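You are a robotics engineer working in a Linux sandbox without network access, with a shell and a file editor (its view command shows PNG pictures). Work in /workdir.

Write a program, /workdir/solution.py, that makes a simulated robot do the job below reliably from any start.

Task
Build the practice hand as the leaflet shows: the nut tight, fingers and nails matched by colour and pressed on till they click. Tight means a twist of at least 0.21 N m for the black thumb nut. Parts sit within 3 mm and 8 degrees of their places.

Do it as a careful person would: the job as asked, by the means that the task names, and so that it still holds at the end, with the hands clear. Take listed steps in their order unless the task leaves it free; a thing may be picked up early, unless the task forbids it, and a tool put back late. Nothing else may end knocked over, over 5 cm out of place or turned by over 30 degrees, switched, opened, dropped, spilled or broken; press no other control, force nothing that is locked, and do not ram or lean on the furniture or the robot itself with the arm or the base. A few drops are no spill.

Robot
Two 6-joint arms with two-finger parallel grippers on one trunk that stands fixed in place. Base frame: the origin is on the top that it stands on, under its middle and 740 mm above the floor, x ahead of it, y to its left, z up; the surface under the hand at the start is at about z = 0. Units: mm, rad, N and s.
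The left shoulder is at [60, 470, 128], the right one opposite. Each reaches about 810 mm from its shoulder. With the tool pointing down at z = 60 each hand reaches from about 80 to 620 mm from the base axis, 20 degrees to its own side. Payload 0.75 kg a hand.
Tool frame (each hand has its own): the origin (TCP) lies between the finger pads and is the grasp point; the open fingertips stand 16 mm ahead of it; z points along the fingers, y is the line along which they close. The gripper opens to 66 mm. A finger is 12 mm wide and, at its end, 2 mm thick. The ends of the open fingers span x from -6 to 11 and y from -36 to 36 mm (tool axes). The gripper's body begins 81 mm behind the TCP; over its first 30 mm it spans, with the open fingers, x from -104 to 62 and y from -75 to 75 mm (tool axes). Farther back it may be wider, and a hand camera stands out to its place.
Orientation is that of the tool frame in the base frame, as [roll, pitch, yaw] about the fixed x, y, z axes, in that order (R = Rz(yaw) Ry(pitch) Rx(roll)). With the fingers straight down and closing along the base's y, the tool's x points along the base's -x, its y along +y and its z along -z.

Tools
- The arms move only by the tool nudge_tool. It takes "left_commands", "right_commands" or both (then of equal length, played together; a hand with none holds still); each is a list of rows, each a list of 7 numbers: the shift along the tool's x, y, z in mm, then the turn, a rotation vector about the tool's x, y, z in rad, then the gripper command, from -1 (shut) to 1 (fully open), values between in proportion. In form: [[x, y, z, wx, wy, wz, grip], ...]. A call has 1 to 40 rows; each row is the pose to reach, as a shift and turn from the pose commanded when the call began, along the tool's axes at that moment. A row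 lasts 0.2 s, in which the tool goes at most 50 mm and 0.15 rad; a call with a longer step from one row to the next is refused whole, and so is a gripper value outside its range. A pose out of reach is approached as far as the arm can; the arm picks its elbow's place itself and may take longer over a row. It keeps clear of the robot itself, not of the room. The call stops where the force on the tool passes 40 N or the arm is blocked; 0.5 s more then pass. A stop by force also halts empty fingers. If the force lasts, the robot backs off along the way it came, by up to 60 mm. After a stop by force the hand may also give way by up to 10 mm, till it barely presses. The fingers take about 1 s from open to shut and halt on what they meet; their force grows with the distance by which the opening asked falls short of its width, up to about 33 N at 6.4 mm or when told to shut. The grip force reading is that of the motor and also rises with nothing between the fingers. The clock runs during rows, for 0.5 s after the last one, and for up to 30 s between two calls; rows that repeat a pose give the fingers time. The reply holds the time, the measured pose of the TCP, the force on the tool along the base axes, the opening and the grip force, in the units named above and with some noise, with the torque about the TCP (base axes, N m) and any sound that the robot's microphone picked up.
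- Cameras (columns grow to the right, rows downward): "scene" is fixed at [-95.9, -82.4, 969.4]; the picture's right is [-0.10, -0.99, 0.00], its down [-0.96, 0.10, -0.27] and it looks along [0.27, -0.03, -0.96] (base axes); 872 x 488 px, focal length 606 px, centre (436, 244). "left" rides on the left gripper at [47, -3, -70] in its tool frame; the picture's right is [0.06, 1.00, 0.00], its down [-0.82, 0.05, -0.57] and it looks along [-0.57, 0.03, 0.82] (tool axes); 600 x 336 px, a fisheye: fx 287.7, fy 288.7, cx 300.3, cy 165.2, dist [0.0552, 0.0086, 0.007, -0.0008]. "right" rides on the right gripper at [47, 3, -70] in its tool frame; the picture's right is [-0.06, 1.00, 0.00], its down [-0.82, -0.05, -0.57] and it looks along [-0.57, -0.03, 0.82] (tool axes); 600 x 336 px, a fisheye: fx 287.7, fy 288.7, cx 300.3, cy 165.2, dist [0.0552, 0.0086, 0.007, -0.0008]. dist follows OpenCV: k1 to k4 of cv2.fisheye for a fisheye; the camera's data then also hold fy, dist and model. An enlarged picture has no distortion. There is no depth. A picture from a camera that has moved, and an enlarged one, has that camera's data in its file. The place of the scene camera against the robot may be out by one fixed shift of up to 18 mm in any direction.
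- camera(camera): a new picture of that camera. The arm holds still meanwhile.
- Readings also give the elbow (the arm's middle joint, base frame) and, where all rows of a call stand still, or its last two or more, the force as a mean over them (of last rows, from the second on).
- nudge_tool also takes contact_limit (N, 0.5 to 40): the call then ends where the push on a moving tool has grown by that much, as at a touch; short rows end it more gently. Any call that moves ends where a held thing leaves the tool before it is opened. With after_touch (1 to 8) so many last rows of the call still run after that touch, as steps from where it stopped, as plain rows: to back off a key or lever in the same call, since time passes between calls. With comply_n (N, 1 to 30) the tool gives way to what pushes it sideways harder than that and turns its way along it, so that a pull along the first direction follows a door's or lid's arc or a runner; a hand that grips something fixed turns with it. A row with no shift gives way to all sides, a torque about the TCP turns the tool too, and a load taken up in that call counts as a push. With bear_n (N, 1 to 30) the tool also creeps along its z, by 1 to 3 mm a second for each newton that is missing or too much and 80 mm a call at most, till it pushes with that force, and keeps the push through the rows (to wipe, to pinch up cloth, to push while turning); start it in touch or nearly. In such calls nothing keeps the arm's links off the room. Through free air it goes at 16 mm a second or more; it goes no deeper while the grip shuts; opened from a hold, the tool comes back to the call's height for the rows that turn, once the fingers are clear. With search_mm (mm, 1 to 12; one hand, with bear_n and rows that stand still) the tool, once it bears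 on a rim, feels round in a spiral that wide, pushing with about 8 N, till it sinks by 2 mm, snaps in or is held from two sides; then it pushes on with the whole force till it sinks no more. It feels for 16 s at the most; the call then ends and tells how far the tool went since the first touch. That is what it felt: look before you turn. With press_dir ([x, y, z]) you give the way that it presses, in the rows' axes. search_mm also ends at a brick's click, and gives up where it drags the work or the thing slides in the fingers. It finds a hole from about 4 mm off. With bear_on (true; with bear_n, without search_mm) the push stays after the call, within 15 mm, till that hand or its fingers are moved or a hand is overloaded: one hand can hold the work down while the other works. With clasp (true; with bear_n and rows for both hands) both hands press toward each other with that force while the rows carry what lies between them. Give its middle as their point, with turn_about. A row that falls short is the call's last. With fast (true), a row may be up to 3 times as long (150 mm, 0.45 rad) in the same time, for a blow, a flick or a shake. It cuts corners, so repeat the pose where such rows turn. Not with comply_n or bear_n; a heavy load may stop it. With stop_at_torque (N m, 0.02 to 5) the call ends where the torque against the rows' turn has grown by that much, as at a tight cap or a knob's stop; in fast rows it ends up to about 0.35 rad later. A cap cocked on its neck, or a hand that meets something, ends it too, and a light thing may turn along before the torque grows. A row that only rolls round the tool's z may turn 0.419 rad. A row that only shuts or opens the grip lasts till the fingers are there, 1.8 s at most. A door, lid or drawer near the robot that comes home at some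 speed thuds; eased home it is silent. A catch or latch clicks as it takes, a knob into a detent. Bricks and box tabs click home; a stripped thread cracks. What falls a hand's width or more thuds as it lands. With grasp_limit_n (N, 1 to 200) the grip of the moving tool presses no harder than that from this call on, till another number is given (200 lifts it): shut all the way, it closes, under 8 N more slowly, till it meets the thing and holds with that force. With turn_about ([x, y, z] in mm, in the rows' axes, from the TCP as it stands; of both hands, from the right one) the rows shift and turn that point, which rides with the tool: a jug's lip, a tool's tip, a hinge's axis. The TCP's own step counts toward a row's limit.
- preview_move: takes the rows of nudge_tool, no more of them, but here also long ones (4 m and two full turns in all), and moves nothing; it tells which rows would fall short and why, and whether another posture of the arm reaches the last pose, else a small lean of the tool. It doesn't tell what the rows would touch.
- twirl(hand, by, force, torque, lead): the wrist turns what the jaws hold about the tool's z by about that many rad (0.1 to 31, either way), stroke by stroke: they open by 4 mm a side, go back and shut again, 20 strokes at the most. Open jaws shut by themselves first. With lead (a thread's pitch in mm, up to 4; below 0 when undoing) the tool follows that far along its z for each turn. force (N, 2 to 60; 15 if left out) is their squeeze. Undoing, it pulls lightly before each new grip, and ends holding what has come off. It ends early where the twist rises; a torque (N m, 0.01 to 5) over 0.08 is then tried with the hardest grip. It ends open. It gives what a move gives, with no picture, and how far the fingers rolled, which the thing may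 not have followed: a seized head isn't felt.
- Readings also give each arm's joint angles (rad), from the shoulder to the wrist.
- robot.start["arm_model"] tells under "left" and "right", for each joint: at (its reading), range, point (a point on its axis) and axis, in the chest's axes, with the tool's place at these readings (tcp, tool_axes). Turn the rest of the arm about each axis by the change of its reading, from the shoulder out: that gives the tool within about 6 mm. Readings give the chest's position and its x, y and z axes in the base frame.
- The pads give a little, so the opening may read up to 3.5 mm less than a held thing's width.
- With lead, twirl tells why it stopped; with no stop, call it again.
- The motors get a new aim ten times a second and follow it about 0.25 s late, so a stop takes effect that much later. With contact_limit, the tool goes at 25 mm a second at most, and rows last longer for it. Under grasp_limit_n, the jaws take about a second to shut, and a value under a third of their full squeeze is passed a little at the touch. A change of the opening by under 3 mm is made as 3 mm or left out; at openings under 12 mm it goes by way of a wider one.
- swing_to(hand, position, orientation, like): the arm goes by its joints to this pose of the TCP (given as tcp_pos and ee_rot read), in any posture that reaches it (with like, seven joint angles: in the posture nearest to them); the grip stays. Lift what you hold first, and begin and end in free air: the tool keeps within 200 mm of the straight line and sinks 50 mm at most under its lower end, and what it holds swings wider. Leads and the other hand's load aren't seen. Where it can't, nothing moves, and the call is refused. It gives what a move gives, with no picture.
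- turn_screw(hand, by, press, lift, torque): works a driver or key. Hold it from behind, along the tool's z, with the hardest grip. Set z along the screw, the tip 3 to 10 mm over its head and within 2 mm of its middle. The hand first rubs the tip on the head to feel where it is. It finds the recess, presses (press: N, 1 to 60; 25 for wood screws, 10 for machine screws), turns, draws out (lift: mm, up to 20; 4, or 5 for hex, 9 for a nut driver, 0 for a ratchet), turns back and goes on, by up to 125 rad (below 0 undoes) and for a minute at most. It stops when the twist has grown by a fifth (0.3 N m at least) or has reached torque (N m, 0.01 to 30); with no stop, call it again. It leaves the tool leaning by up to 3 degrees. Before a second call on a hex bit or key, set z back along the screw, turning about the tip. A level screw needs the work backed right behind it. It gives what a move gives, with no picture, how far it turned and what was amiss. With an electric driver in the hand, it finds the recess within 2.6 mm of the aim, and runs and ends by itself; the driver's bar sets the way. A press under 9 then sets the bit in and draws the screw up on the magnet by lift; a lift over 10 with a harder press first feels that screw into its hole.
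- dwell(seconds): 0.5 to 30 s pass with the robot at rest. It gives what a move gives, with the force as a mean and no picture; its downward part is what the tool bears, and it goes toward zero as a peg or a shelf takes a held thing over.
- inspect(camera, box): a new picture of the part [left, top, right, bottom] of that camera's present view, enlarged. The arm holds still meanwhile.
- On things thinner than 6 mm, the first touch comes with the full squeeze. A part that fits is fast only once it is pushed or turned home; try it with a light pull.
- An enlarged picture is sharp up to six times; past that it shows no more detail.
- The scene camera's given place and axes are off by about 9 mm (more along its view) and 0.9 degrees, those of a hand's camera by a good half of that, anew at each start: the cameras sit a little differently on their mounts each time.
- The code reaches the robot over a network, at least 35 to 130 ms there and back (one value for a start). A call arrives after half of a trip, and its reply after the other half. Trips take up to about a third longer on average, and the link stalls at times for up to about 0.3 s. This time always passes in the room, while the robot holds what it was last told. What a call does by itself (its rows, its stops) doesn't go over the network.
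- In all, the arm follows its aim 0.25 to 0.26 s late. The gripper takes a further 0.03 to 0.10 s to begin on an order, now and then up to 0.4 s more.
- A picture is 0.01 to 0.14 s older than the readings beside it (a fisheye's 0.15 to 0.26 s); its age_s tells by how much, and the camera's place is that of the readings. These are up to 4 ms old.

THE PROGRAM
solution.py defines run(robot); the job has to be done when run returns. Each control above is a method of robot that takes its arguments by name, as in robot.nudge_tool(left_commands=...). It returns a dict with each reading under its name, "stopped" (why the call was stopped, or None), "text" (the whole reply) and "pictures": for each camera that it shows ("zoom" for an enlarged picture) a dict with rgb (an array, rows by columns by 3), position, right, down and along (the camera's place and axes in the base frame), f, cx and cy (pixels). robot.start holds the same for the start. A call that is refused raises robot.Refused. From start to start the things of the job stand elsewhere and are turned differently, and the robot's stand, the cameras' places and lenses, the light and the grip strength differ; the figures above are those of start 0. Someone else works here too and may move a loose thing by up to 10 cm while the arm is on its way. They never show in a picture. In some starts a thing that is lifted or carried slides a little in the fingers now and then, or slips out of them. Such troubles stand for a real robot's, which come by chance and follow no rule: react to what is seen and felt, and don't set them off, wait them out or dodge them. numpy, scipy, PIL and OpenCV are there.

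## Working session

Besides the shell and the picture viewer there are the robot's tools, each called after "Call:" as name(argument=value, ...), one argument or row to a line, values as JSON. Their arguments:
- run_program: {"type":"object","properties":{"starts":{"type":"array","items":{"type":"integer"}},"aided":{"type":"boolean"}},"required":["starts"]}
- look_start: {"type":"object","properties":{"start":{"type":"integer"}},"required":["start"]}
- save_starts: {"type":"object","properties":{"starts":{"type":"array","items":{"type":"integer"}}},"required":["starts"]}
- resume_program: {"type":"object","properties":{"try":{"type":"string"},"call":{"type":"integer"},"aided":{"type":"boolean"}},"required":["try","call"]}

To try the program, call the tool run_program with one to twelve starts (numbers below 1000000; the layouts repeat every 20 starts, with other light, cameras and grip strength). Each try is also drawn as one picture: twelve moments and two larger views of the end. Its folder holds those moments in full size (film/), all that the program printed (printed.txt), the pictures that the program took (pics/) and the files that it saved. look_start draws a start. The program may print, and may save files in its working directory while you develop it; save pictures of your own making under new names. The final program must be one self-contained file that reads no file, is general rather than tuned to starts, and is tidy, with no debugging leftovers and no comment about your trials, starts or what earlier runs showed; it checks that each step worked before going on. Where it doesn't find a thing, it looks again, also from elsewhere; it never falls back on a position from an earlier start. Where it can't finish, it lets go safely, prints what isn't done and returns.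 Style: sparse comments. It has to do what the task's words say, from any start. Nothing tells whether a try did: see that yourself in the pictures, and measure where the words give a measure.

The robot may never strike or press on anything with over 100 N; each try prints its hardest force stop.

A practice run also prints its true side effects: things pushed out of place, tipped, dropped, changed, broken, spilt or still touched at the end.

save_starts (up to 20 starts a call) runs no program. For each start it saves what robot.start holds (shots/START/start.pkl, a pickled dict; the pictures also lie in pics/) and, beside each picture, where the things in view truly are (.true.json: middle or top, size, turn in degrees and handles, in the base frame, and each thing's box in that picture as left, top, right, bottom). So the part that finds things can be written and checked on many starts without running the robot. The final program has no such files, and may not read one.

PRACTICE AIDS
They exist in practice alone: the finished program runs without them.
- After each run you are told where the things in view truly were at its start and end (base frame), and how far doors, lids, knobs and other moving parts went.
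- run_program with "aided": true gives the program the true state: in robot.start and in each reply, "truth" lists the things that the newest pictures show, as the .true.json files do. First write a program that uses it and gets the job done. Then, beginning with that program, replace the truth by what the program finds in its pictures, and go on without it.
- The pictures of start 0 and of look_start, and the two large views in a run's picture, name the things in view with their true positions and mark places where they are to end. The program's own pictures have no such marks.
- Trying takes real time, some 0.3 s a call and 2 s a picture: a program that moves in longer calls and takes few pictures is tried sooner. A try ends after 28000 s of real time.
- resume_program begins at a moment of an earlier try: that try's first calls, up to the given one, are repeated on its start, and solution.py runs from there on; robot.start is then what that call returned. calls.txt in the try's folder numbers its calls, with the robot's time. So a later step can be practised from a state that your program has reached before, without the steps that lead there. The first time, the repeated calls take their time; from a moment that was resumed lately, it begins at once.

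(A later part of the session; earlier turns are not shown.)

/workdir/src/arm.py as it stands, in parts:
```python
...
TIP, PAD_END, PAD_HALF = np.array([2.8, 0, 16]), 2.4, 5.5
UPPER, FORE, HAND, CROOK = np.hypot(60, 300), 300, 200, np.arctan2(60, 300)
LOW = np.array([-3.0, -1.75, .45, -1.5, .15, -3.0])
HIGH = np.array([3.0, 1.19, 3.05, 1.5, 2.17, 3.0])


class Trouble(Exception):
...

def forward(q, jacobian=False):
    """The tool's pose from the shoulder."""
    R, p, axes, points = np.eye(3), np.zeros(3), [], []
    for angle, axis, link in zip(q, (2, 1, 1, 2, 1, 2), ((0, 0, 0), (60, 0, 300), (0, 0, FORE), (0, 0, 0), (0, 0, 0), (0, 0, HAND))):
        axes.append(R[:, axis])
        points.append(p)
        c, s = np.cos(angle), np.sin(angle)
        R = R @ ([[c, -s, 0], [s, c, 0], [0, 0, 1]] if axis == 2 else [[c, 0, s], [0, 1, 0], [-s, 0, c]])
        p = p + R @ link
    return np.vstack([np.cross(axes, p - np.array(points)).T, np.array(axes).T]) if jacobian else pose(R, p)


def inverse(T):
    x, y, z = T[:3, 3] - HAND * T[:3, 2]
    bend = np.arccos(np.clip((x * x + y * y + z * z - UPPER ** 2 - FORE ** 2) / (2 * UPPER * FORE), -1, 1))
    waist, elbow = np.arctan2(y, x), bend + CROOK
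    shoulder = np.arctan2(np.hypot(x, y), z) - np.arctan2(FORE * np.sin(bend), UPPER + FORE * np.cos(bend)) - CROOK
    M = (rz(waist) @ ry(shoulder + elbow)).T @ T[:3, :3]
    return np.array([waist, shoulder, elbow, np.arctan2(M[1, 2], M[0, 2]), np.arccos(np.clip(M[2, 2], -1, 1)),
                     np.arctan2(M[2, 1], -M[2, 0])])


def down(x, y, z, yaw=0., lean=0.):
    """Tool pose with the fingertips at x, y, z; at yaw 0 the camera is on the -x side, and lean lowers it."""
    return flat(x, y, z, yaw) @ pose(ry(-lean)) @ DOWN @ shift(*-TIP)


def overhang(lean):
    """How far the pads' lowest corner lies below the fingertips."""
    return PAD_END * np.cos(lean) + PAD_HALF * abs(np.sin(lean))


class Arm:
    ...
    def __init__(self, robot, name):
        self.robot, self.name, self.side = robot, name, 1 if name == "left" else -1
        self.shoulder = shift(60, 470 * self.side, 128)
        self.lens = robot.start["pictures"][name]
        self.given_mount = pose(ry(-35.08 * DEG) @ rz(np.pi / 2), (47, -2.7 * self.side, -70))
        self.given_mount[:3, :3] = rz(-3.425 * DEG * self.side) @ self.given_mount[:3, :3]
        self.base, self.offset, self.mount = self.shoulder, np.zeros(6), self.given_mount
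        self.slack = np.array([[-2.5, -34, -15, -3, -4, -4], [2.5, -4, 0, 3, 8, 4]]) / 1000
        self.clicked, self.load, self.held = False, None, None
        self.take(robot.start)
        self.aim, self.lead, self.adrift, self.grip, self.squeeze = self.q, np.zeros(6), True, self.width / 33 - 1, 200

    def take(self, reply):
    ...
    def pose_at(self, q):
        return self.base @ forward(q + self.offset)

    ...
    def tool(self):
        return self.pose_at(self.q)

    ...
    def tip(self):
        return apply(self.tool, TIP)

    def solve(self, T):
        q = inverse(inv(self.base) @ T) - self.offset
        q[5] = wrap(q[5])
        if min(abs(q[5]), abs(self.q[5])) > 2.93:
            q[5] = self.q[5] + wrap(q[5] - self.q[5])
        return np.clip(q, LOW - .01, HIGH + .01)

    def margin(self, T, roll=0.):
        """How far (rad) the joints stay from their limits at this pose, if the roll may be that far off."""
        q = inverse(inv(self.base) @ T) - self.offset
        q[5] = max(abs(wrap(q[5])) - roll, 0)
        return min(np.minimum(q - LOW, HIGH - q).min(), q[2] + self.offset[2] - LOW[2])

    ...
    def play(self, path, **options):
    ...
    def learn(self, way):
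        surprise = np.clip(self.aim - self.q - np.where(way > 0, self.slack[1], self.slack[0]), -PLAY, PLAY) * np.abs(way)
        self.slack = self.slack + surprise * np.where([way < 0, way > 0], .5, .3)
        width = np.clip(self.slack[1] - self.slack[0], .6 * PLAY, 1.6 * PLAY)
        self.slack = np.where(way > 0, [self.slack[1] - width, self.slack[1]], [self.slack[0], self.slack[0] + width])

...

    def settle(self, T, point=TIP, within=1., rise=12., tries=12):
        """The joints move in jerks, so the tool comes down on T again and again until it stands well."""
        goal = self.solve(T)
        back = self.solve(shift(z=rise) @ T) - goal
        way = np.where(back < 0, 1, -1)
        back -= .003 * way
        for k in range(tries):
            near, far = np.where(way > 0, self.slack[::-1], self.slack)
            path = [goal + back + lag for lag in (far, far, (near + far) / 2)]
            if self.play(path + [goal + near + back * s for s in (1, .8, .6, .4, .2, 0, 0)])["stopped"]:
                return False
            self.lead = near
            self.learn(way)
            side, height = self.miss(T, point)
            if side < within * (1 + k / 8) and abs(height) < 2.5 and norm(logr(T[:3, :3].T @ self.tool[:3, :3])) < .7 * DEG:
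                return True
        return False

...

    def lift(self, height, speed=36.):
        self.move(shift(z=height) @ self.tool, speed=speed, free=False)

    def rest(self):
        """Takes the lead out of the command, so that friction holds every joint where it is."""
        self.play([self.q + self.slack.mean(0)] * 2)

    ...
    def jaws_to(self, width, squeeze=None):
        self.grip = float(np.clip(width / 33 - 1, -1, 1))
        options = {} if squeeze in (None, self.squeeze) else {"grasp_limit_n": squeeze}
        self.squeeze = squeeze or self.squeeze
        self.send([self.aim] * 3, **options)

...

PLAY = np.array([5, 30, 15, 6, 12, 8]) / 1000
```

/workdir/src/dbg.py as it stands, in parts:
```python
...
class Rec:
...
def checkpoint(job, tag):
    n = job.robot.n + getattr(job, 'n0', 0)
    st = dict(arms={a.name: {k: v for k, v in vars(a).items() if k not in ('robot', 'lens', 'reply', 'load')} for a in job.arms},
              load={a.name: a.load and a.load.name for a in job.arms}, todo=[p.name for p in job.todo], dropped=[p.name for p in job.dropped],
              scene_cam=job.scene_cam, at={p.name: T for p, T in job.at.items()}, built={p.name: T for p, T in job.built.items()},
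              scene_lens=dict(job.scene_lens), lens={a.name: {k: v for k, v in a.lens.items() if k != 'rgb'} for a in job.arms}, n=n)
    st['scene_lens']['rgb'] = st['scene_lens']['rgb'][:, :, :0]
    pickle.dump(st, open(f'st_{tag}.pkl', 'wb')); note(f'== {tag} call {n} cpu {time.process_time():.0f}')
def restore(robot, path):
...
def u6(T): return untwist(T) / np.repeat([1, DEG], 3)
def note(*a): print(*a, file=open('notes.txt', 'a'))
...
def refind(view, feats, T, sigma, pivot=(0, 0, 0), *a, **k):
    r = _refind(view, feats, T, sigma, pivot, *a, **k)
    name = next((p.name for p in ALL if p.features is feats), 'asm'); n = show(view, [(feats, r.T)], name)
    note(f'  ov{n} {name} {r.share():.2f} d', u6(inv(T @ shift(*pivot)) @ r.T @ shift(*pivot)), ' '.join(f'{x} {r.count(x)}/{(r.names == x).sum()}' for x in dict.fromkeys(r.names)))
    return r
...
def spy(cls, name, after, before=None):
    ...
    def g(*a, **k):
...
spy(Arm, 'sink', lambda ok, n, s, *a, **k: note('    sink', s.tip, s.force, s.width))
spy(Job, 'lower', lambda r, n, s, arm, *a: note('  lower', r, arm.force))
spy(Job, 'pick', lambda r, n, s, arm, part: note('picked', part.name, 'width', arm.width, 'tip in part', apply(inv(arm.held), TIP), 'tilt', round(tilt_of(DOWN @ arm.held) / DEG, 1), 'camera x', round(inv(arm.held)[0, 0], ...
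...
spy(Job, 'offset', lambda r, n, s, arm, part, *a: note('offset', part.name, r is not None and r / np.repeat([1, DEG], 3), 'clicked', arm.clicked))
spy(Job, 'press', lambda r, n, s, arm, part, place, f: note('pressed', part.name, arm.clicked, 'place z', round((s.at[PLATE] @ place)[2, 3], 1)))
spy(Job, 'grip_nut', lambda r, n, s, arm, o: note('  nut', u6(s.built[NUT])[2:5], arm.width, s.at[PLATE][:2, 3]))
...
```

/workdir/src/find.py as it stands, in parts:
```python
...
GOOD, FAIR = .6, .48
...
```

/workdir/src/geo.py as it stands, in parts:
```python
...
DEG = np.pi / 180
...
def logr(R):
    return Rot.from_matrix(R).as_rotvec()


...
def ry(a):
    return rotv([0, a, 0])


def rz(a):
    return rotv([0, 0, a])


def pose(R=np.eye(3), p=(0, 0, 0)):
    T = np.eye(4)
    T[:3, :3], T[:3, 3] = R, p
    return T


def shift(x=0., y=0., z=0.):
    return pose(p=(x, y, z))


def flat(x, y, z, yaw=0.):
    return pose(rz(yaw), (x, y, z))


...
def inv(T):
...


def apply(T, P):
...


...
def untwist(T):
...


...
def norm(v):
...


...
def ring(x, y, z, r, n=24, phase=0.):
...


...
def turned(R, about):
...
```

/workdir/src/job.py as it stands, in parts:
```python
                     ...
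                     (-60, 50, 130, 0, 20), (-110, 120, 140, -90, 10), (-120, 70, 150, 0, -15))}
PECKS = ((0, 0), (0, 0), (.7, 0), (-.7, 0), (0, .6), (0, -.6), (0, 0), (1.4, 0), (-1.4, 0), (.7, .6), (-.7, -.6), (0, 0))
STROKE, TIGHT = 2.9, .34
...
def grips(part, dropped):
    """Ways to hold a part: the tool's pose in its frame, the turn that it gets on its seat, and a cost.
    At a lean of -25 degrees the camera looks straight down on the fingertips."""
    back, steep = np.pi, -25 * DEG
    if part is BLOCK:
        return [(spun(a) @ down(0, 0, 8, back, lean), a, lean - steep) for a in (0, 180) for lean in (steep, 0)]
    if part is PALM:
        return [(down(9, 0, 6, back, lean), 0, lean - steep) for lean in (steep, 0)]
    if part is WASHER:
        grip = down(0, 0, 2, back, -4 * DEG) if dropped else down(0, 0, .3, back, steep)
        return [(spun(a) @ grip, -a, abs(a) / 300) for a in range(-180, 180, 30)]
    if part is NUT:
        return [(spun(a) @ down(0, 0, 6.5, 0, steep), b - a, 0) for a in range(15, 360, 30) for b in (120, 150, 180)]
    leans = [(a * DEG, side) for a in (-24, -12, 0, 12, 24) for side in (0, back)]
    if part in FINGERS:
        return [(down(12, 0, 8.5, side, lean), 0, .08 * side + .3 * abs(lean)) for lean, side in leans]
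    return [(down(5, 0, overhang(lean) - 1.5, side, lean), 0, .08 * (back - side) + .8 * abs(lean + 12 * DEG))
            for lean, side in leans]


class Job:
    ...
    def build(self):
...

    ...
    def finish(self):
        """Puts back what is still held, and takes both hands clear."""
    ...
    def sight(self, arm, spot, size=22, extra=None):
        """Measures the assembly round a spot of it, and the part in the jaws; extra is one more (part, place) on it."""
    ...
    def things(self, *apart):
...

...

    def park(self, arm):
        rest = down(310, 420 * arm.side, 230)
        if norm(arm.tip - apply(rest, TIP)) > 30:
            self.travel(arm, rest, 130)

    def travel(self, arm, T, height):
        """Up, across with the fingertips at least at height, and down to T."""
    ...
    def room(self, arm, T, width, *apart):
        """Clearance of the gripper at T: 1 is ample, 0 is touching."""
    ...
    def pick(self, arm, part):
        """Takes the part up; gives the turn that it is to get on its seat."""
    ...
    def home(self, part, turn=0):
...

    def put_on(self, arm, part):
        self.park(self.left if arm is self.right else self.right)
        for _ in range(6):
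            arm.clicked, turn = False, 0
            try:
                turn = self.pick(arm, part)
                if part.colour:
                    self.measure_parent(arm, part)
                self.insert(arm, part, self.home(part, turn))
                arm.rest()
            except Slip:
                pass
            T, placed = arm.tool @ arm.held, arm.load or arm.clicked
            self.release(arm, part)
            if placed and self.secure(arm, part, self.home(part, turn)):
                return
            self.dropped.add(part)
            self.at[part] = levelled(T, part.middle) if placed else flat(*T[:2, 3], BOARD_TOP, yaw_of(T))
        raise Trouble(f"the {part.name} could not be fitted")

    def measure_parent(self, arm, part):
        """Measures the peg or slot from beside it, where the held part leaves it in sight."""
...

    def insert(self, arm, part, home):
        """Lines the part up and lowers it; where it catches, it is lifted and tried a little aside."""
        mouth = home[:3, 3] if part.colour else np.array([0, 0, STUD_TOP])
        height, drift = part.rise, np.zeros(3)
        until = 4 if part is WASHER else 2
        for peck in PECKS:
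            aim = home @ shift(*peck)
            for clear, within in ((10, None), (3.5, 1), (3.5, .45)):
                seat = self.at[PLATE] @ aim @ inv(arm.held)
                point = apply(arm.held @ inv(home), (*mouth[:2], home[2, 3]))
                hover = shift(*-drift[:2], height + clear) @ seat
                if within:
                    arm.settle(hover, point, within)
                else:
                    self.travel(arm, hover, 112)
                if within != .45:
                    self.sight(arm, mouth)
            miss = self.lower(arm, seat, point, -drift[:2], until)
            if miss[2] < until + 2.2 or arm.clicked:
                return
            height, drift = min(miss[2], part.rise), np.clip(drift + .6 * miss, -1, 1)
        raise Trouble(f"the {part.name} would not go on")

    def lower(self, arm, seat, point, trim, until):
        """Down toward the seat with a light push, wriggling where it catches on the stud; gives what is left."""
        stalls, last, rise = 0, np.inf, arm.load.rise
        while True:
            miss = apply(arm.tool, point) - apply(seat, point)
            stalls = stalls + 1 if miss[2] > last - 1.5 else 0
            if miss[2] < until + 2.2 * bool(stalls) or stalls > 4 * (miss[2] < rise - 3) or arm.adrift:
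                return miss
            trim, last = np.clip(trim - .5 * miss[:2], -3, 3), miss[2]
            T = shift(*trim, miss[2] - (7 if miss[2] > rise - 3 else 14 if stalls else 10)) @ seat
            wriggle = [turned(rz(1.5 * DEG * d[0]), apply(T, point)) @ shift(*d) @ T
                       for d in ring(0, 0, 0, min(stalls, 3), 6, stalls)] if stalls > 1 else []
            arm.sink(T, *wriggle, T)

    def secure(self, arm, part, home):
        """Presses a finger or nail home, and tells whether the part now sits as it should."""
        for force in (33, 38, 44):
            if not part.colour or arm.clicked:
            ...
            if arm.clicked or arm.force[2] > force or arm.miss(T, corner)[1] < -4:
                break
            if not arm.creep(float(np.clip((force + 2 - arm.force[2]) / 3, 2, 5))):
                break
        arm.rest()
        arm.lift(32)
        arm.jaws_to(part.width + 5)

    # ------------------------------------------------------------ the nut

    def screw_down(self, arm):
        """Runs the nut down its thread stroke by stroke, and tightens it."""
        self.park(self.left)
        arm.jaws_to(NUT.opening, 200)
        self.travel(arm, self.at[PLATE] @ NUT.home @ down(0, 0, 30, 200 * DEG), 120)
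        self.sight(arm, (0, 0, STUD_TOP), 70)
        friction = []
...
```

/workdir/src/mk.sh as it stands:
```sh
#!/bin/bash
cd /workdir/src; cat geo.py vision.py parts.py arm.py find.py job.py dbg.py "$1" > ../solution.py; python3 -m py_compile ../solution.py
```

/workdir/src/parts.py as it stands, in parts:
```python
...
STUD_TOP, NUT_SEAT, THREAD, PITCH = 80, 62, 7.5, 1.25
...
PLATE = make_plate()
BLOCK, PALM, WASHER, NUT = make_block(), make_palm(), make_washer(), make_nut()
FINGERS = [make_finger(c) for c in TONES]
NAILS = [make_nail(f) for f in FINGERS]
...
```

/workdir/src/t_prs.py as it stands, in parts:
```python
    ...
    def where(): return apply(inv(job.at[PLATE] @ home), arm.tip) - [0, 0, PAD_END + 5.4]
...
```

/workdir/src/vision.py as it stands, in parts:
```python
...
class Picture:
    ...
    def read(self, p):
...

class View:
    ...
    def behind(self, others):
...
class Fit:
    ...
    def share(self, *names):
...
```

```bash
cd /workdir/src; cp job.py job_v2.py; cp arm.py arm_v2.py; python3 - <<'E'
import re
s=open('arm.py').read()
a=s.index('def forward('); b=s.index('def inverse(')
s=s[:a]+'''def forward(q):
    """The tool's pose from the shoulder."""
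    return (pose(rz(q[0]) @ ry(q[1])) @ pose(ry(q[2]), (60, 0, 300)) @ shift(z=FORE)
            @ pose(rz(q[3]) @ ry(q[4]) @ rz(q[5])) @ shift(z=HAND))


'''+s[b:]
s=s.replace('''HIGH = np.array([3.0, 1.19, 3.05, 1.5, 2.17, 3.0])
''','''HIGH = np.array([3.0, 1.19, 3.05, 1.5, 2.17, 3.0])
PLAY, GIVE = np.array([5, 30, 15, 6, 12, 8]) / 1000, np.array([1, 1, 1, 8, 8, 8])
''').replace('''

PLAY = np.array([5, 30, 15, 6, 12, 8]) / 1000
''','')
s=s.replace('''        self.aim, self.lead, self.adrift, self.grip, self.squeeze = self.q, np.zeros(6), True, self.width / 33 - 1, 200
''','''        self.aim, self.goal, self.lead, self.adrift = self.q, self.q, np.zeros(6), True
        self.grip, self.squeeze = self.width / 33 - 1, 200
''')
a=s.index('    def settle('); b=s.index('    def lift(')
s=s[:a]+'''    def settle(self, T, point=TIP, within=1., tries=12):
        """The joints move in jerks, so the tool comes down on T again and again until it stands well."""
        goal = self.goal = self.solve(T)
        back = self.solve(shift(z=12) @ T) - goal
        way, still = np.where(back < 0, 1, -1), np.abs(back) < [.006, 0, 0, .006, 0, .006]
        back -= .003 * way
        for k in range(tries):
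            near, far = np.where(way > 0, self.slack[::-1], self.slack)
            path = [goal + back + lag for lag in (far, far, (near + far) / 2)]
            if self.play(path + [goal + near + back * s for s in (1, .8, .6, .4, .2, 0, 0)])["stopped"]:
                return False
            self.learn(way)
            self.lead = np.where(still, self.q - goal + self.slack.mean(0), near)
            side, height = self.miss(T, point)
            if side < within * (1 + k / 8) and abs(height) < 2.5 and norm(logr(T[:3, :3].T @ self.tool[:3, :3])) < .7 * DEG:
                return True
        return False

    def sink(self, *poses, speed=2.5):
        """Goes on from where it settled, with the same lead in each joint."""
        path = [self.goal]
        for T in poses:
            change = self.solve(T) - path[-1]
            n = int(max(norm(apply(T, TIP) - apply(self.pose_at(path[-1]), TIP)) / speed, np.abs(change).max() / .03)) + 1
            path += [path[-1] + change * k / n for k in range(1, n + 1)]
        self.goal = path[-1]
        return not self.play([q + self.lead for q in path[1:] + path[-1:]])["stopped"]

    def creep(self, depth):
        return self.sink(shift(z=-depth) @ self.pose_at(self.goal), speed=1.5)

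    def push(self, depth):
        """Bears straight down on what it touches: each joint's command leads by what that force bends it."""
        lever = np.array([apply(self.pose_at(self.q + d), TIP)[2] - self.tip[2] for d in np.eye(6) * 1e-4]) * 1e4
        T = self.pose_at(self.goal)
        self.goal = self.solve(shift(z=self.tip[2] - apply(T, TIP)[2]) @ T)
        aim = self.goal + self.lead - depth * GIVE * lever / (GIVE @ lever ** 2)
        return not self.play([(self.aim + aim) / 2, aim, aim])["stopped"]

'''+s[b:]
open('arm.py','w').write(s)

s=open('job.py').read()
s=s.replace('''PECKS = ((0, 0), (0, 0), (.7, 0), (-.7, 0), (0, .6), (0, -.6), (0, 0), (1.4, 0), (-1.4, 0), (.7, .6), (-.7, -.6), (0, 0))''',
'''PECKS = np.array([(0, 0), (0, 0), (1, 0), (-1, 0), (0, 1), (0, -1), (0, 0), (2, 0), (-2, 0), (1, 1), (-1, -1), (1, -1), (-1, 1)])''')
s=s.replace('''    return [(down(5, 0, overhang(lean) - 1.5, side, lean), 0, .08 * (back - side) + .8 * abs(lean + 12 * DEG))
            for lean, side in leans]''','''    return [(down(np.interp(lean * np.cos(side), (-.2, 0, .2), (-2, 0, 4)), 0, overhang(lean) - 1.1, side, lean),
             0, .08 * (back - side) + .8 * abs(lean)) for lean, side in leans]''')
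a=s.index('    def insert('); b=s.index('    # ------------------------------------------------------------ the nut')
s=s[:a]+'''    def insert(self, arm, part, home):
        """Lines the part up and lowers it; where it catches, it is lifted and tried a little aside."""
        mouth = home[:3, 3] if part.colour else np.array([0, 0, STUD_TOP])
        nose_up = turned(ry(-2 * DEG * (part in NAILS)), (0, 0, -part.rise))
        height = part.rise
        for peck in PECKS * (.45 if part.colour else .8):
            for clear in (10, 3.5, None):
                seat = self.at[PLATE] @ home @ shift(*peck) @ nose_up @ inv(arm.held)
                point = apply(arm.held, (0, 0, -part.rise) if part in NAILS else apply(inv(home), (*mouth[:2], home[2, 3])))
                if clear == 10:
                    self.travel(arm, shift(z=height + clear) @ seat, 112)
                elif clear:
                    arm.settle(shift(z=height + clear) @ seat, point)
                if clear:
                    self.sight(arm, mouth)
            if part.colour:
                if self.plug(arm, seat, point, home):
                    return
            else:
                arm.settle(shift(z=height + 3.5) @ seat, point, .45)
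                left = self.lower(arm, seat, point, 4 if part is WASHER else 2)
                if left < 2.2:
                    return
                height = min(arm.miss(seat, point)[1], part.rise)
        raise Trouble(f"the {part.name} would not go on")

    def lower(self, arm, seat, point, until):
        """Down the stud with a light push, wriggling where it catches; gives how far it stays over until."""
        stalls, last, trim, rise = 0, np.inf, np.zeros(2), arm.load.rise
        while True:
            miss = apply(arm.tool, point) - apply(seat, point)
            stalls = stalls + 1 if miss[2] > last - 1.5 else 0
            if miss[2] < until + 2.2 * bool(stalls) or stalls > 4 * (miss[2] < rise - 3) or arm.adrift:
                return miss[2] - until
            trim, last = np.clip(trim - .5 * miss[:2], -3, 3), miss[2]
            T = shift(*trim, miss[2] - (7 if miss[2] > rise - 3 else 14 if stalls else 10)) @ seat
            wriggle = [turned(rz(1.5 * DEG * d[0]), apply(T, point)) @ shift(*d) @ T
                       for d in ring(0, 0, 0, min(stalls, 3), 6, stalls)] if stalls > 1 else []
            arm.sink(T, *wriggle, T)

    def plug(self, arm, seat, point, home):
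        """Sets a finger or nail down gently until it stands true, and pushes; tells whether it is well in."""
        rise, trim = arm.load.rise, np.zeros(2)
        for _ in range(6):
            arm.settle(shift(*trim, rise + 2.8) @ seat, point, .4)
            arm.creep(arm.miss(seat, point)[1] - rise + 2)
            miss = apply(arm.tool, point) - apply(seat, point)
            if norm(miss[:2]) < .42 or miss[2] < rise - 1.8:
                break
            trim = np.clip(trim - .25 * miss[:2], -.6, .6)
        else:
            return False
        for depth in (3, 5, 7, 9, 10, 10):
            height = arm.miss(seat, point)[1]
            if height < 2.6 or depth > 9 and height > rise - 1.3 or arm.clicked or not arm.push(depth):
                break
        arm.rest()
        self.sight(arm, home[:3, 3])
        return arm.clicked or (inv(self.at[PLATE] @ home) @ arm.tool @ arm.held)[2, 3] < rise - 2

    def secure(self, arm, part, home):
        """Presses a finger or nail home, and tells whether the part now sits as it should."""
        for force, back in ((33, .8), (38, 2), (38, -.5), (44, 1)):
            if not part.colour or arm.clicked:
                break
            off = self.offset(arm, part, home @ shift(z=2))
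            if off is None or norm(off[:2]) > 3:
                return False
            arm.clicked = self.press(part, home @ shift(-back * (part in NAILS)), force)
        if part.colour and not arm.clicked:
            raise Trouble(f"the {part.name} would not click home")
        off = self.offset(arm, part, home)
        sits = part.colour or off is not None and norm(off[:2]) < 2 and off[2] < 2.5 and norm(off[3:5]) < 5 * DEG
        if sits:
            self.built[part] = home if off is None else home @ flat(*off[:2], 0, off[5])
        return sits

    def offset(self, arm, part, place):
        """How the part lies against a place on the plate, or None where it is not seen there."""
        if norm(arm.tip - apply(self.at[PLATE] @ place, part.middle)) > 150:
            self.park(self.other(arm))
            self.travel(arm, self.at[PLATE] @ place @ shift(z=28) @ inv(arm.held), 110)
        view = self.sight(arm, apply(place, part.middle), 70, (part, place))
        T = self.at[PLATE] @ place
        found = refind(view.behind(self.things(part)), part.features, T, (1, 1, 2, 2, 2, 2), part.middle)
        return untwist(inv(T) @ found.T) if found.share() > FAIR else None

    def press(self, part, place, force):
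        """Pushes on the part over its peg with the upright, shut jaws set across it; tells whether it clicked."""
        def worth(way):
            arm, T = way[0], self.at[PLATE] @ way[1]
            reach = min(arm.margin(T), arm.margin(shift(z=35) @ T)) / .12
            return min(reach, self.room(arm, shift(z=10) @ T, 0)) + .1 * (arm is self.right) - .01 * abs(arm.solve(T)[5] - arm.q[5])
        top = PAD_END + (14.5 if part in FINGERS else 6)
        arm, T = max(((arm, place @ down(0, 0, top, a)) for arm in self.arms for a in (-np.pi / 2, np.pi / 2)), key=worth)
        self.park(self.other(arm))
        self.travel(arm, self.at[PLATE] @ shift(z=20) @ T, 100)
        self.sight(arm, place[:3, 3], 40, (part, place))
        T, arm.clicked = self.at[PLATE] @ T, False
        arm.jaws_to(0)
        arm.settle(shift(z=7) @ T, within=.7)
        arm.creep(arm.miss(T)[1])
        depth = 2
        while not arm.clicked and arm.force[2] < force and arm.miss(T)[1] > -4 and depth < 45:
            depth += np.clip((force + 2 - arm.force[2]) / 4, 1.5, 3.5)
            if not arm.push(depth):
                break
        arm.rest()
        arm.lift(32)
        arm.jaws_to(part.width + 5)
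        return arm.clicked

'''+s[b:]
s=s.replace('''    def park(self, arm):
''','''    def other(self, arm):
        return self.left if arm is self.right else self.right

    def park(self, arm):
''').replace("self.park(self.left if arm is self.right else self.right)","self.park(self.other(arm))")
open('job.py','w').write(s)
s=open('dbg.py').read()
s=s.replace('''spy(Job, 'press', lambda r, n, s, arm, part, place, f: note('pressed', part.name, arm.clicked, 'place z', round((s.at[PLATE] @ place)[2, 3], 1)))''',
'''spy(Job, 'press', lambda r, n, s, part, place, f: note('pressed', part.name, r, 'place', (s.at[PLATE] @ place)[:3, 3]))
spy(Arm, 'push', lambda ok, n, s, d: note('    push', round(d, 1), s.tip, s.force, s.width))
spy(Job, 'plug', lambda r, n, s, arm, seat, point, home: note('plug', r, u6(inv(s.at[PLATE] @ home) @ arm.tool @ arm.held)))
spy(Job, 'plug', None, lambda s, arm, seat, point, home: CUR.update(seat=seat, point=point, R=(s.at[PLATE] @ home)[:3, :3]))
CUR = {}
spy(Arm, 'creep', lambda ok, n, s, d: s.load and s.load.colour and note('  touch', CUR['R'].T @ (apply(s.tool, CUR['point']) - apply(CUR['seat'], CUR['point'])), s.force[2]))''')
s=s.replace("note('  lower', r, arm.force)","note('  lower', round(r, 1), arm.force)")
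open('dbg.py','w').write(s)
E
cat > t_nail.py <<'E'
def test(robot):
    job = restore(robot, '/workdir/runs/031_start9/st_green.pkl')
    job.todo = [NAILS[1], NAILS[0]] + FINGERS[2:] + NAILS[2:]
    job.build(); job.finish()
E
./mk.sh t_nail.py; python3 - <<'E'
import numpy as np
src=''.join(open(f'/workdir/src/{n}.py').read() for n in ('geo','vision','parts','arm_v2')); g={}; exec(src,g)
src=''.join(open(f'/workdir/src/{n}.py').read() for n in ('geo','vision','parts','arm')); h={}; exec(src,h)
q=np.random.rand(6); print(np.abs(g['forward'](q)-h['forward'](q)).max())
E
```

```text
2.2737367544323206e-13
```

Call:
resume_program(
  try="031_start9",
  call=391,
)

```text
start 9: the program crashed; ended at 1455 s after 411 calls; force stops 0; side effects: ph nail green is still touched; picture: runs/045_start9/film.png
truly, at the start (base frame, mm): black trainer plate middle [231.0, -41.0, 44.0], turned -90.0 degrees; pink wrist block middle [110.0, 251.0, 18.0], turned -155.0 degrees; practice palm middle [275.0, 179.0, 19.0], turned -90.0 degrees; wrist washer middle [233.0, 94.0, 17.0], turned -90.0 degrees; black thumb nut middle [163.0, 93.0, 16.0], turned -90.0 degrees; practice thumb middle [287.0, -198.0, 16.0], turned 58.0 degrees; index finger middle [131.0, -207.0, 16.0], turned 24.0 degrees; middle finger middle [340.0, -211.0, 16.0], turned 8.0 degrees; ring finger middle [183.0, -209.0, 16.0], turned -8.0 degrees; little finger middle [235.0, -200.0, 16.0], turned -24.0 degrees; blue false nail middle [185.0, -304.0, 22.0], turned 58.0 degrees; green false nail middle [339.0, -302.0, 22.0], turned 24.0 degrees; yellow false nail middle [235.0, -302.0, 22.0], turned 8.0 degrees; orange false nail middle [288.0, -301.0, 22.0], turned -8.0 degrees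; pink false nail middle [133.0, -304.0, 22.0], turned -24.0 degrees; teal face towel middle [375.0, 419.0, 22.0], its own corners [[468.0, 492.0, 5.0], [379.0, 391.0, 3.0], [439.0, 387.0, 14.0], [277.0, 532.0, 3.0]], 24% lying open
truly, at the end (base frame, mm): black trainer plate middle [231.0, -41.0, 44.0], turned -90.0 degrees; pink wrist block middle [298.0, -41.0, 28.0], turned 90.0 degrees; practice palm middle [265.0, -32.0, 49.0], turned -90.0 degrees; wrist washer middle [316.0, -41.0, 61.0], turned -91.0 degrees; black thumb nut middle [316.0, -41.0, 69.0], turned 63.0 degrees; practice thumb middle [259.0, 24.0, 50.0], turned -90.0 degrees; index finger middle [185.0, 6.0, 50.0], turned -90.0 degrees; middle finger middle [340.0, -210.0, 16.0], turned 8.0 degrees; ring finger middle [183.0, -208.0, 16.0], turned -8.0 degrees; blue false nail middle [185.0, -303.0, 22.0], turned 58.0 degrees; green false nail middle [154.0, 22.0, 58.0], turned -90.0 degrees; yellow false nail middle [235.0, -301.0, 22.0], turned 8.0 degrees; orange false nail middle [288.0, -301.0, 22.0], turned -8.0 degrees; pink false nail middle [133.0, -303.0, 22.0], turned -24.0 degrees; hand parts board middle [234.0, -41.0, 11.0], turned -90.0 degrees; teal face towel middle [375.0, 419.0, 22.0], its own corners [[468.0, 492.0, 5.0], [379.0, 391.0, 3.0], [439.0, 387.0, 14.0], [277.0, 532.0, 3.0]], 24% lying open
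Traceback (most recent call last):
  File "solution.py", line 1587, in run
    try: globals().get('test', _run)(robot)
         ~~~~~~~~~~~~~~~~~~~~~~~~~~~^^^^^^^
  File "solution.py", line 1592, in test
    job.build(); job.finish()
    ~~~~~~~~~^^
  File "solution.py", line 1556, in g
    try: r = f(*a, **k)
             ~^^^^^^^^^
  File "solution.py", line 1017, in build
    self.put_on(self.right if part.colour else self.left, part)
    ~~~~~~~~~~~^^^^^^^^^^^^^^^^^^^^^^^^^^^^^^^^^^^^^^^^^^^^^^^^
  File "solution.py", line 1556, in g
    try: r = f(*a, **k)
             ~^^^^^^^^^
  File "solution.py", line 1276, in put_on
    self.insert(arm, part, self.home(part, turn))
    ~~~~~~~~~~~^^^^^^^^^^^^^^^^^^^^^^^^^^^^^^^^^^
  File "solution.py", line 1556, in g
    try: r = f(*a, **k)
             ~^^^^^^^^^
  File "solution.py", line 1322, in insert
    raise Trouble(f"the {part.name} would not go on")
<run_path>.Trouble: the green nail would not go on
```

```bash
cd /workdir; cat runs/045_start9/printed.txt | tail -5; grep -E "touch|push|plug|pressed|offset|picked|  #|STOP|EXC|^==" runs/045_start9/notes.txt | cut -c1-130 | head -150
```

```text
    try: r = f(*a, **k)
             ~^^^^^^^^^
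  File "solution.py", line 1322, in insert
    raise Trouble(f"the {part.name} would not go on")
<run_path>.Trouble: the green nail would not go on
== green_nail call 391 cpu 0
picked green nail width 14.0 tip in part [ 1.31 -0.04  0.58] tilt 2.0 camera x 1.0
  touch [0.13 0.69 5.9 ] 9.4
  touch [-0.32  0.74  6.01] 10.7
  touch [0.46 0.61 6.5 ] 8.0
  touch [0.37 0.58 5.9 ] 10.8
  touch [0.65 0.27 6.52] 8.0
  touch [0.32 0.09 6.73] 9.1
    push 3 [157.47  27.38  59.99] [-0.2  5.8 12.1] 14.0
    push 5 [157.46  27.35  59.97] [ -4.1 -10.6   5. ] 14.0
    push 7 [157.46  27.35  59.87] [ 0.4  4.6 13.3] 14.0
    push 9 [157.46  27.35  59.87] [-1.  -3.9  9. ] 14.0
plug False [ 0.04  0.49  5.07  0.34 -2.01  0.02]
  touch [0.02 0.32 6.24] 9.6
    push 3 [157.73  27.32  59.61] [-1.5 -1.3  5.4] 14.0
    push 5 [157.73  27.32  59.61] [ 0.1 -0.4  8.3] 14.0
    push 7 [157.74  27.33  59.51] [ 0.6  8.6 14.5] 14.0
    push 9 [157.71  27.34  59.52] [-0.8 -4.2 10.4] 14.0
plug False [-0.36  0.56  4.46 -0.12 -2.08  0.09]
  touch [0.49 0.64 5.98] 10.0
  touch [-0.02  0.42  6.69] 7.2
    push 3 [157.16  27.06  60.65] [-1.4 -4.4  6.4] 14.0
    push 5 [157.27  27.17  59.96] [ 1.3  7.7 12.6] 14.0
    push 7 [157.27  27.17  59.96] [ 0.4 -1.5 10.3] 14.0
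    push 9 [157.27  27.17  59.96] [-2.3 -7.5  8.1] 14.0
plug False [ 0.03  0.52  4.93 -0.   -2.15 -0.02]
  touch [0.21 0.36 6.14] 9.7
  touch [0.2  0.38 7.25] 6.2
  touch [-0.36  0.54  7.01] 6.8
  touch [0.08 0.41 5.44] 11.3
    push 3 [157.75  26.99  59.53] [ 0.8  4.7 11.8] 14.0
    push 5 [157.75  27.    59.53] [-0.6 -1.4  9.4] 14.0
    push 7 [157.75  27.    59.53] [-2.1 -6.2  7.7] 14.0
    push 9 [157.75  27.    59.53] [ 0.1  6.6 14.2] 14.0
plug False [-0.48  0.5   4.63 -0.13 -1.86  0.01]
  touch [-0.11  0.1   7.14] 7.4
    push 3 [157.09  26.52  60.47] [-0.9 -2.1  6.4] 14.0
    push 5 [157.1   26.42  60.47] [-0.8 -3.1  7.6] 14.0
    push 7 [156.99  26.72  59.87] [ 2.6  8.  12.9] 14.0
    push 9 [156.99  26.72  59.77] [ 0.4  4.9 11.3] 14.0
plug False [-0.28  0.56  4.75 -0.36 -1.98  0.11]
  touch [-0.11  0.73  6.72] 8.1
  touch [ 0.2  -0.96  6.66] 9.4
  touch [0.07 0.45 6.17] 8.3
  touch [0.54 0.41 6.96] 7.6
  touch [-0.04  0.32  6.45] 7.3
    push 3 [157.36  27.    60.47] [0.8 4.1 8.8] 14.0
    push 5 [157.36  27.01  59.97] [-1.3 -4.4  7.5] 14.0
    push 7 [157.77  27.02  59.87] [ 0.8  8.8 16.3] 14.0
    push 9 [157.66  27.01  59.87] [ 0.2  4.2 13.1] 14.0
plug False [-0.61  0.31  4.68  0.09 -1.76  0.01]
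  touch [-0.04  0.3   6.57] 8.5
    push 3 [157.35  26.93  60.42] [1.3 7.7 9.6] 14.0
    push 5 [157.35  26.93  60.32] [-2.2 -3.5  6.7] 14.0
    push 7 [157.34  26.9   60.32] [ -2.2 -12.    5.3] 14.0
    push 9 [157.34  27.    60.12] [ 1.5  4.  12.6] 14.0
plug False [-0.39  0.27  5.11  0.05 -2.01 -0.08]
  touch [-0.7  -0.03  7.03] 6.8
  touch [0.53 0.15 6.55] 8.2
  touch [-0.15 -0.17  5.93] 7.9
    push 3 [156.56  27.57  60.34] [-0.7 -1.9  6.4] 14.0
    push 5 [156.57  27.47  60.13] [-0.8 -7.1  6.5] 14.0
    push 7 [156.57  27.47  60.03] [ 1.7  6.4 11.8] 14.0
    push 9 [156.57  27.27  59.93] [ 0.2  1.8 11.9] 14.0
plug False [ 0.52  0.42  4.95 -0.09 -1.87  0.02]
  touch [-0.21  0.15  6.87] 6.6
    push 3 [157.75  26.51  61.05] [ 0.  -1.3  5.5] 14.0
    push 5 [157.76  26.51  60.65] [-2.  -7.1  6.1] 14.0
    push 7 [157.76  26.51  60.55] [ 1.1  5.1 12.1] 14.0
    push 9 [157.96  26.62  60.45] [ 0.4  1.6 11.6] 14.0
plug False [-1.12  0.51  5.51 -0.16 -2.18 -0.08]
  touch [ 0.31 -0.11  6.33] 7.2
    push 3 [156.47  27.26  60.27] [-0.7 -5.6  4.2] 14.0
    push 5 [156.47  27.26  60.17] [ 2.2  8.1 11.8] 14.0
    push 7 [156.47  27.26  60.17] [-1.1 -3.8  8.6] 14.0
    push 9 [156.47  27.26  60.17] [-1.1 -8.4  7.5] 14.0
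plug False [ 0.45  0.21  5.1  -0.2  -2.46  0.01]
  touch [0.55 0.7  6.87] 7.9
  touch [-0.09  0.82  6.23] 9.1
  touch [0.26 0.75 5.53] 10.9
  touch [-1.55 -0.28  6.63] 10.8
  touch [ 0.29 -1.39  6.78] 12.7
  touch [0.99 0.3  5.97] 8.8
plug False [ 0.33 -0.14  5.96 -0.08 -2.07  0.14]
  touch [0.34 0.71 6.67] 8.5
  touch [0.37 0.8  6.17] 9.8
  touch [-0.52 -1.26  7.09] 11.3
  touch [0.36 0.42 5.79] 12.1
  touch [0.17 0.22 6.28] 9.3
    push 3 [156.86  28.32  60.29] [ -3.2 -13.8   3.1] 14.0
    push 5 [156.86  28.32  60.19] [ 0.9  1.9 10.5] 14.0
    push 7 [156.97  28.22  60.19] [-0.6 -1.2  9.9] 14.0
    push 9 [156.97  28.22  59.69] [ 2.4  9.9 17. ] 14.0
plug False [ 0.22  0.15  4.67  0.07 -2.05 -0.2 ]
  touch [ 0.17 -0.41  6.44] 7.5
  touch [-0.05 -0.17  6.94] 8.2
    push 3 [157.28  27.35  60.64] [0.5 5.3 7.8] 14.0
    push 5 [157.29  27.25  60.24] [-2.2 -7.4  4. ] 14.0
    push 7 [157.29  27.25  60.14] [ 1.5  6.5 11.8] 14.0
    push 9 [157.29  27.26  59.84] [ 0.4  1.6 11.4] 14.0
plug False [-0.73  0.12  4.64 -0.39 -2.27  0.05]
EXC insert Trouble('the green nail would not go on') call 411 tips [array([306.85, 420.57, 235.52]), array([157.52,  27.3 ,  59.33
EXC build Trouble('the green nail would not go on') call 411 tips [array([306.85, 420.57, 235.52]), array([157.52,  27.3 ,  59.33]
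```

```bash
cd /workdir/src; python3 - <<'E'
s=open('arm.py').read()
s=s.replace("PLAY, GIVE = np.array([5, 30, 15, 6, 12, 8]) / 1000, np.array([1, 1, 1, 8, 8, 8])","PLAY, STIFFNESS = np.array([5, 30, 15, 6, 12, 8]) / 1000, np.repeat([290e3, 36e3], 3)")
a=s.index('    def push('); b=s.index('    def lift(')
s=s[:a]+'''    def push(self, force, wobble=0.):
        """Bears straight down on what it touches: each joint's command leads by what that force bends it.
        With wobble, the wrist circles by so many rad meanwhile."""
        lever = np.array([apply(self.pose_at(self.q + d), TIP)[2] - self.tip[2] for d in np.eye(6) * 1e-4]) * 1e4
        T = self.pose_at(self.goal)
        self.goal = self.solve(shift(z=self.tip[2] - apply(T, TIP)[2]) @ T)
        aim = self.goal + self.lead - force * lever / STIFFNESS
        circle = [aim + np.r_[0, 0, 0, d] for d in ring(0, 0, 0, wobble, 8)] if wobble else []
        return not self.play([(self.aim + aim) / 2, *circle, aim, aim])["stopped"]

'''+s[b:]
open('arm.py','w').write(s)
s=open('dbg.py').read()
s=s.replace("lambda ok, n, s, d: note('    push'","lambda ok, n, s, d, *a: note('    push'").replace("s.load and s.load.colour and note('  touch'","CUR and s.load and s.load.colour and note('  touch'")
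open('dbg.py','w').write(s)
E
cat > t_ins.py <<'E'
def test(robot):
    job = restore(robot, '/workdir/runs/031_start9/st_green.pkl'); arm = job.right; part = NAILS[1]
    job.pick(arm, part); job.measure_parent(arm, part); home = job.home(part); mouth = home[:3, 3]
    def where(): return apply(inv(job.at[PLATE] @ home) @ arm.tool @ arm.held, (0, 0, -6)) + [0, 0, 6]
    checkpoint(job, 'held')
    for trial, peck in enumerate([(0, 0), (0, -.4), (.6, 0), (-.6, -.4), (0, -1), (0, .3), (.7, -.8), (-.9, 0), (0, -.4), (0, -.4)]):
        for clear, within in ((10, None), (2.8, .5)):
            seat = job.at[PLATE] @ home @ shift(*peck) @ turned(ry(-2 * DEG), (0, 0, -6)) @ inv(arm.held); point = apply(arm.held, (0, 0, -6))
            hover = shift(z=6 + clear) @ seat
            if within: arm.settle(hover, point, within)
            else: job.travel(arm, hover, 112); job.sight(arm, mouth)
        arm.creep(arm.miss(seat, point)[1] - 4)
        out = [where()]; wob = 0 if trial > 7 else .024
        for f in (5, 8, 11, 14, 17):
            arm.push(f, wob); out.append(where())
            if out[-1][2] < 3.3: break
        arm.rest(); job.sight(arm, mouth)
        note('T', trial, wob, out[0], np.array(out)[1:, 2], out[-1][:2], 'seen', where(), u6(inv(job.at[PLATE] @ home) @ arm.tool @ arm.held)[3:], apply(inv(arm.held), TIP))
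        arm.lift(16, 4); note('T   up', where(), arm.force[2])
E
./mk.sh t_ins.py
```

```text
(no output)
```

Call:
resume_program(
  try="031_start9",
  call=391,
)

```text
start 9: the program ran to its end; ended at 1051 s after 180 calls; force stops 0; side effects: ph nail green is still touched; picture: runs/046_start9/film.png
truly, at the start (base frame, mm): black trainer plate middle [231.0, -41.0, 44.0], turned -90.0 degrees; pink wrist block middle [110.0, 251.0, 18.0], turned -155.0 degrees; practice palm middle [275.0, 179.0, 19.0], turned -90.0 degrees; wrist washer middle [233.0, 94.0, 17.0], turned -90.0 degrees; black thumb nut middle [163.0, 93.0, 16.0], turned -90.0 degrees; practice thumb middle [287.0, -198.0, 16.0], turned 58.0 degrees; index finger middle [131.0, -207.0, 16.0], turned 24.0 degrees; middle finger middle [340.0, -211.0, 16.0], turned 8.0 degrees; ring finger middle [183.0, -209.0, 16.0], turned -8.0 degrees; little finger middle [235.0, -200.0, 16.0], turned -24.0 degrees; blue false nail middle [185.0, -304.0, 22.0], turned 58.0 degrees; green false nail middle [339.0, -302.0, 22.0], turned 24.0 degrees; yellow false nail middle [235.0, -302.0, 22.0], turned 8.0 degrees; orange false nail middle [288.0, -301.0, 22.0], turned -8.0 degrees; pink false nail middle [133.0, -304.0, 22.0], turned -24.0 degrees; teal face towel middle [375.0, 419.0, 22.0], its own corners [[468.0, 492.0, 5.0], [379.0, 391.0, 3.0], [439.0, 387.0, 14.0], [277.0, 532.0, 3.0]], 24% lying open
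truly, at the end (base frame, mm): black trainer plate middle [225.0, -52.0, 44.0], turned -84.0 degrees; pink wrist block middle [291.0, -45.0, 28.0], turned 95.0 degrees; practice palm middle [257.0, -40.0, 49.0], turned -85.0 degrees; wrist washer middle [309.0, -43.0, 61.0], turned -86.0 degrees; black thumb nut middle [309.0, -43.0, 69.0], turned 69.0 degrees; practice thumb middle [246.0, 16.0, 50.0], turned -85.0 degrees; index finger middle [174.0, -9.0, 50.0], turned -85.0 degrees; middle finger middle [340.0, -211.0, 16.0], turned 8.0 degrees; ring finger middle [183.0, -209.0, 16.0], turned -8.0 degrees; blue false nail middle [185.0, -304.0, 22.0], turned 58.0 degrees; green false nail middle [143.0, 3.0, 68.0], turned -84.0 degrees; yellow false nail middle [235.0, -302.0, 22.0], turned 8.0 degrees; orange false nail middle [288.0, -301.0, 22.0], turned -8.0 degrees; pink false nail middle [133.0, -304.0, 22.0], turned -24.0 degrees; hand parts board middle [234.0, -41.0, 11.0], turned -90.0 degrees; teal face towel middle [375.0, 419.0, 22.0], its own corners [[468.0, 492.0, 5.0], [379.0, 391.0, 3.0], [439.0, 387.0, 14.0], [277.0, 532.0, 3.0]], 24% lying open
```

```bash
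cd /workdir; d=$(ls -d runs/* | tail -1); echo $d; tail -3 $d/printed.txt; grep -E "^T|picked|  #|STOP|EXC|^==" $d/notes.txt | cut -c1-190
```

```text
runs/046_start9
picked green nail width 14.0 tip in part [ 0.28 -0.09  0.36] tilt 1.6 camera x 1.0
== held call 410 cpu 4
T 0 0.024 [ 0.63 -0.02  6.62] [5.35 3.63 2.53] [0.27 0.42] seen [0.2  0.41 2.16] [-0.11 -1.79  0.55] [-0.08 -0.02 -0.28]
T   up [1.06 5.87 6.35] -13.4
T 1 0.024 [-0.77 -0.5   5.49] [1.76] [0.52 3.46] seen [-0.69  0.35  4.64] [ 0.91 -3.28 -0.41] [-0.04  0.01 -0.12]
T   up [-1.27  1.71 13.79] -6.8
T 2 0.024 [0.75 0.19 5.71] [5.14 4.94 3.64 3.51 2.45] [0.41 0.43] seen [0.2  0.19 2.14] [-0.14 -1.07 -0.39] [ 0.01 -0.   -0.49]
T   up [0.51 5.48 6.84] -17.5
T 3 0.024 [-0.21 -0.72  6.1 ] [2.52] [ 0.41 -0.63] seen [-1.77 -5.5   5.97] [ 0.38 -3.33 -0.94] [ 0.01  0.05 -0.39]
T   up [-3.48 -4.67 16.39] -3.1
T 4 0.024 [ 0.16 -0.48  6.64] [5.63 5.03 4.42 2.72] [0.07 0.15] seen [-0.22  0.31  3.11] [ 0.07  1.6  -0.11] [-0.09  0.   -1.1 ]
T   up [0.39 5.22 7.25] -16.4
T 5 0.024 [0.26 0.81 4.84] [2.51] [0.82 2.66] seen [-0.41  0.01  4.34] [ 0.74  0.49 -1.03] [ 0.11 -0.01 -1.4 ]
T   up [-1.24  1.29 15.11] -6.9
T 6 0.024 [0.94 0.09 6.25] [5.44 4.91 4.72 4.51 4.48] [0.05 0.06] seen [0.21 0.08 4.04] [-0.61 -2.23  0.69] [ 0.14  0.04 -1.48]
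T   up [-1.29  0.98 15.65] -7.0
T 7 0.024 [-1.2  -0.01  5.79] [4.71 4.53 4.3  4.28 4.2 ] [-0.41 -0.2 ] seen [-0.36  0.19  4.42] [-0.09 -0.83  0.24] [ 0.21  0.03 -1.72]
T   up [-1.1   0.55 15.38] -5.9
T 8 0 [0.29 0.08 5.57] [5.16 5.06 4.96 4.72 4.63] [ 0.04 -0.01] seen [0.05 0.27 4.43] [-0.06 -2.23  0.34] [ 0.24  0.03 -1.62]
T   up [-2.09  0.65 14.76] -7.3
T 9 0 [ 0.09 -0.32  6.73] [6.03 5.53 5.21 5.1  5.  ] [ 0.04 -0.01] seen [0.   0.15 4.51] [ 0.17 -2.2   0.37] [ 0.25  0.03 -1.62]
T   up [-0.72  0.46 14.84] -6.6
```

```bash
cd /workdir/src; python3 - <<'E'
s=open('job.py').read()
a=s.index('    def plug('); b=s.index('    def secure(')
s=s[:a]+'''    def plug(self, arm, seat, point, home):
        """Sets a finger or nail down gently until it stands true, and works it in; tells whether it is well in."""
        rise, trim = arm.load.rise, np.zeros(2)
        for _ in range(6):
            arm.settle(shift(*trim, rise + 2.8) @ seat, point, .5)
            arm.creep(arm.miss(seat, point)[1] - rise + 2)
            miss = apply(arm.tool, point) - apply(seat, point)
            if norm(miss[:2]) < .6 or miss[2] < rise - 1.8:
                break
            trim = np.clip(trim - .4 * miss[:2], -1, 1)
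        for force in (5, 8, 11, 14, 17, 20, 23):
            height = arm.miss(seat, point)[1]
            if height < 3 or force > 12 and height > rise - .6 or arm.clicked or not arm.push(force, .024):
                break
        arm.rest()
        self.sight(arm, home[:3, 3])
        x, y, z = (inv(self.at[PLATE] @ home) @ arm.tool @ arm.held)[:3, 3]
        return arm.clicked or z < rise - (1.4 if np.hypot(x, y) < .6 and force > 20 else 2.2)

'''+s[b:]
s=s.replace("overhang(lean) - 1.1, side","overhang(lean) - .7, side")
s=s.replace("for force, back in ((33, .8), (38, 2), (38, -.5), (44, 1)):","for force, back in ((28, .8), (31, 2), (31, -.5), (34, 1)):")
a=s.index("        depth = 2\n"); b=s.index("        arm.rest()\n        arm.lift(32)")
s=s[:a]+'''        for push in np.linspace(7, force, 8):
            if arm.clicked or arm.miss(T)[1] < -4 or not arm.push(push, .015):
                break
'''+s[b:]
open('job.py','w').write(s)
E
./mk.sh t_nail.py
```

```text
(no output)
```

Call:
resume_program(
  try="031_start9",
  call=391,
)

```text
start 9: the program ran to its end; ended at 1634 s after 489 calls; force stops 0; side effects: none; picture: runs/047_start9/film.png
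truly, at the start (base frame, mm): black trainer plate middle [231.0, -41.0, 44.0], turned -90.0 degrees; pink wrist block middle [110.0, 251.0, 18.0], turned -155.0 degrees; practice palm middle [275.0, 179.0, 19.0], turned -90.0 degrees; wrist washer middle [233.0, 94.0, 17.0], turned -90.0 degrees; black thumb nut middle [163.0, 93.0, 16.0], turned -90.0 degrees; practice thumb middle [287.0, -198.0, 16.0], turned 58.0 degrees; index finger middle [131.0, -207.0, 16.0], turned 24.0 degrees; middle finger middle [340.0, -211.0, 16.0], turned 8.0 degrees; ring finger middle [183.0, -209.0, 16.0], turned -8.0 degrees; little finger middle [235.0, -200.0, 16.0], turned -24.0 degrees; blue false nail middle [185.0, -304.0, 22.0], turned 58.0 degrees; green false nail middle [339.0, -302.0, 22.0], turned 24.0 degrees; yellow false nail middle [235.0, -302.0, 22.0], turned 8.0 degrees; orange false nail middle [288.0, -301.0, 22.0], turned -8.0 degrees; pink false nail middle [133.0, -304.0, 22.0], turned -24.0 degrees; teal face towel middle [375.0, 419.0, 22.0], its own corners [[468.0, 492.0, 5.0], [379.0, 391.0, 3.0], [439.0, 387.0, 14.0], [277.0, 532.0, 3.0]], 24% lying open
truly, at the end (base frame, mm): black trainer plate middle [232.0, -41.0, 44.0], turned -90.0 degrees; pink wrist block middle [298.0, -41.0, 28.0], turned 90.0 degrees; practice palm middle [265.0, -33.0, 49.0], turned -90.0 degrees; wrist washer middle [316.0, -41.0, 61.0], turned -91.0 degrees; black thumb nut middle [316.0, -41.0, 69.0], turned 63.0 degrees; practice thumb middle [260.0, 24.0, 50.0], turned -90.0 degrees; index finger middle [185.0, 6.0, 50.0], turned -90.0 degrees; middle finger middle [172.0, -24.0, 50.0], turned -90.0 degrees; ring finger middle [175.0, -56.0, 50.0], turned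 -90.0 degrees; little finger middle [191.0, -84.0, 50.0], turned -90.0 degrees; blue false nail middle [244.0, 46.0, 54.0], turned -91.0 degrees; green false nail middle [154.0, 21.0, 55.0], turned -90.0 degrees; yellow false nail middle [135.0, -18.0, 54.0], turned -90.0 degrees; orange false nail middle [140.0, -62.0, 55.0], turned -91.0 degrees; pink false nail middle [167.0, -96.0, 55.0], turned -89.0 degrees; teal face towel middle [375.0, 419.0, 22.0], its own corners [[468.0, 492.0, 5.0], [379.0, 391.0, 3.0], [439.0, 387.0, 14.0], [277.0, 532.0, 3.0]], 24% lying open
```

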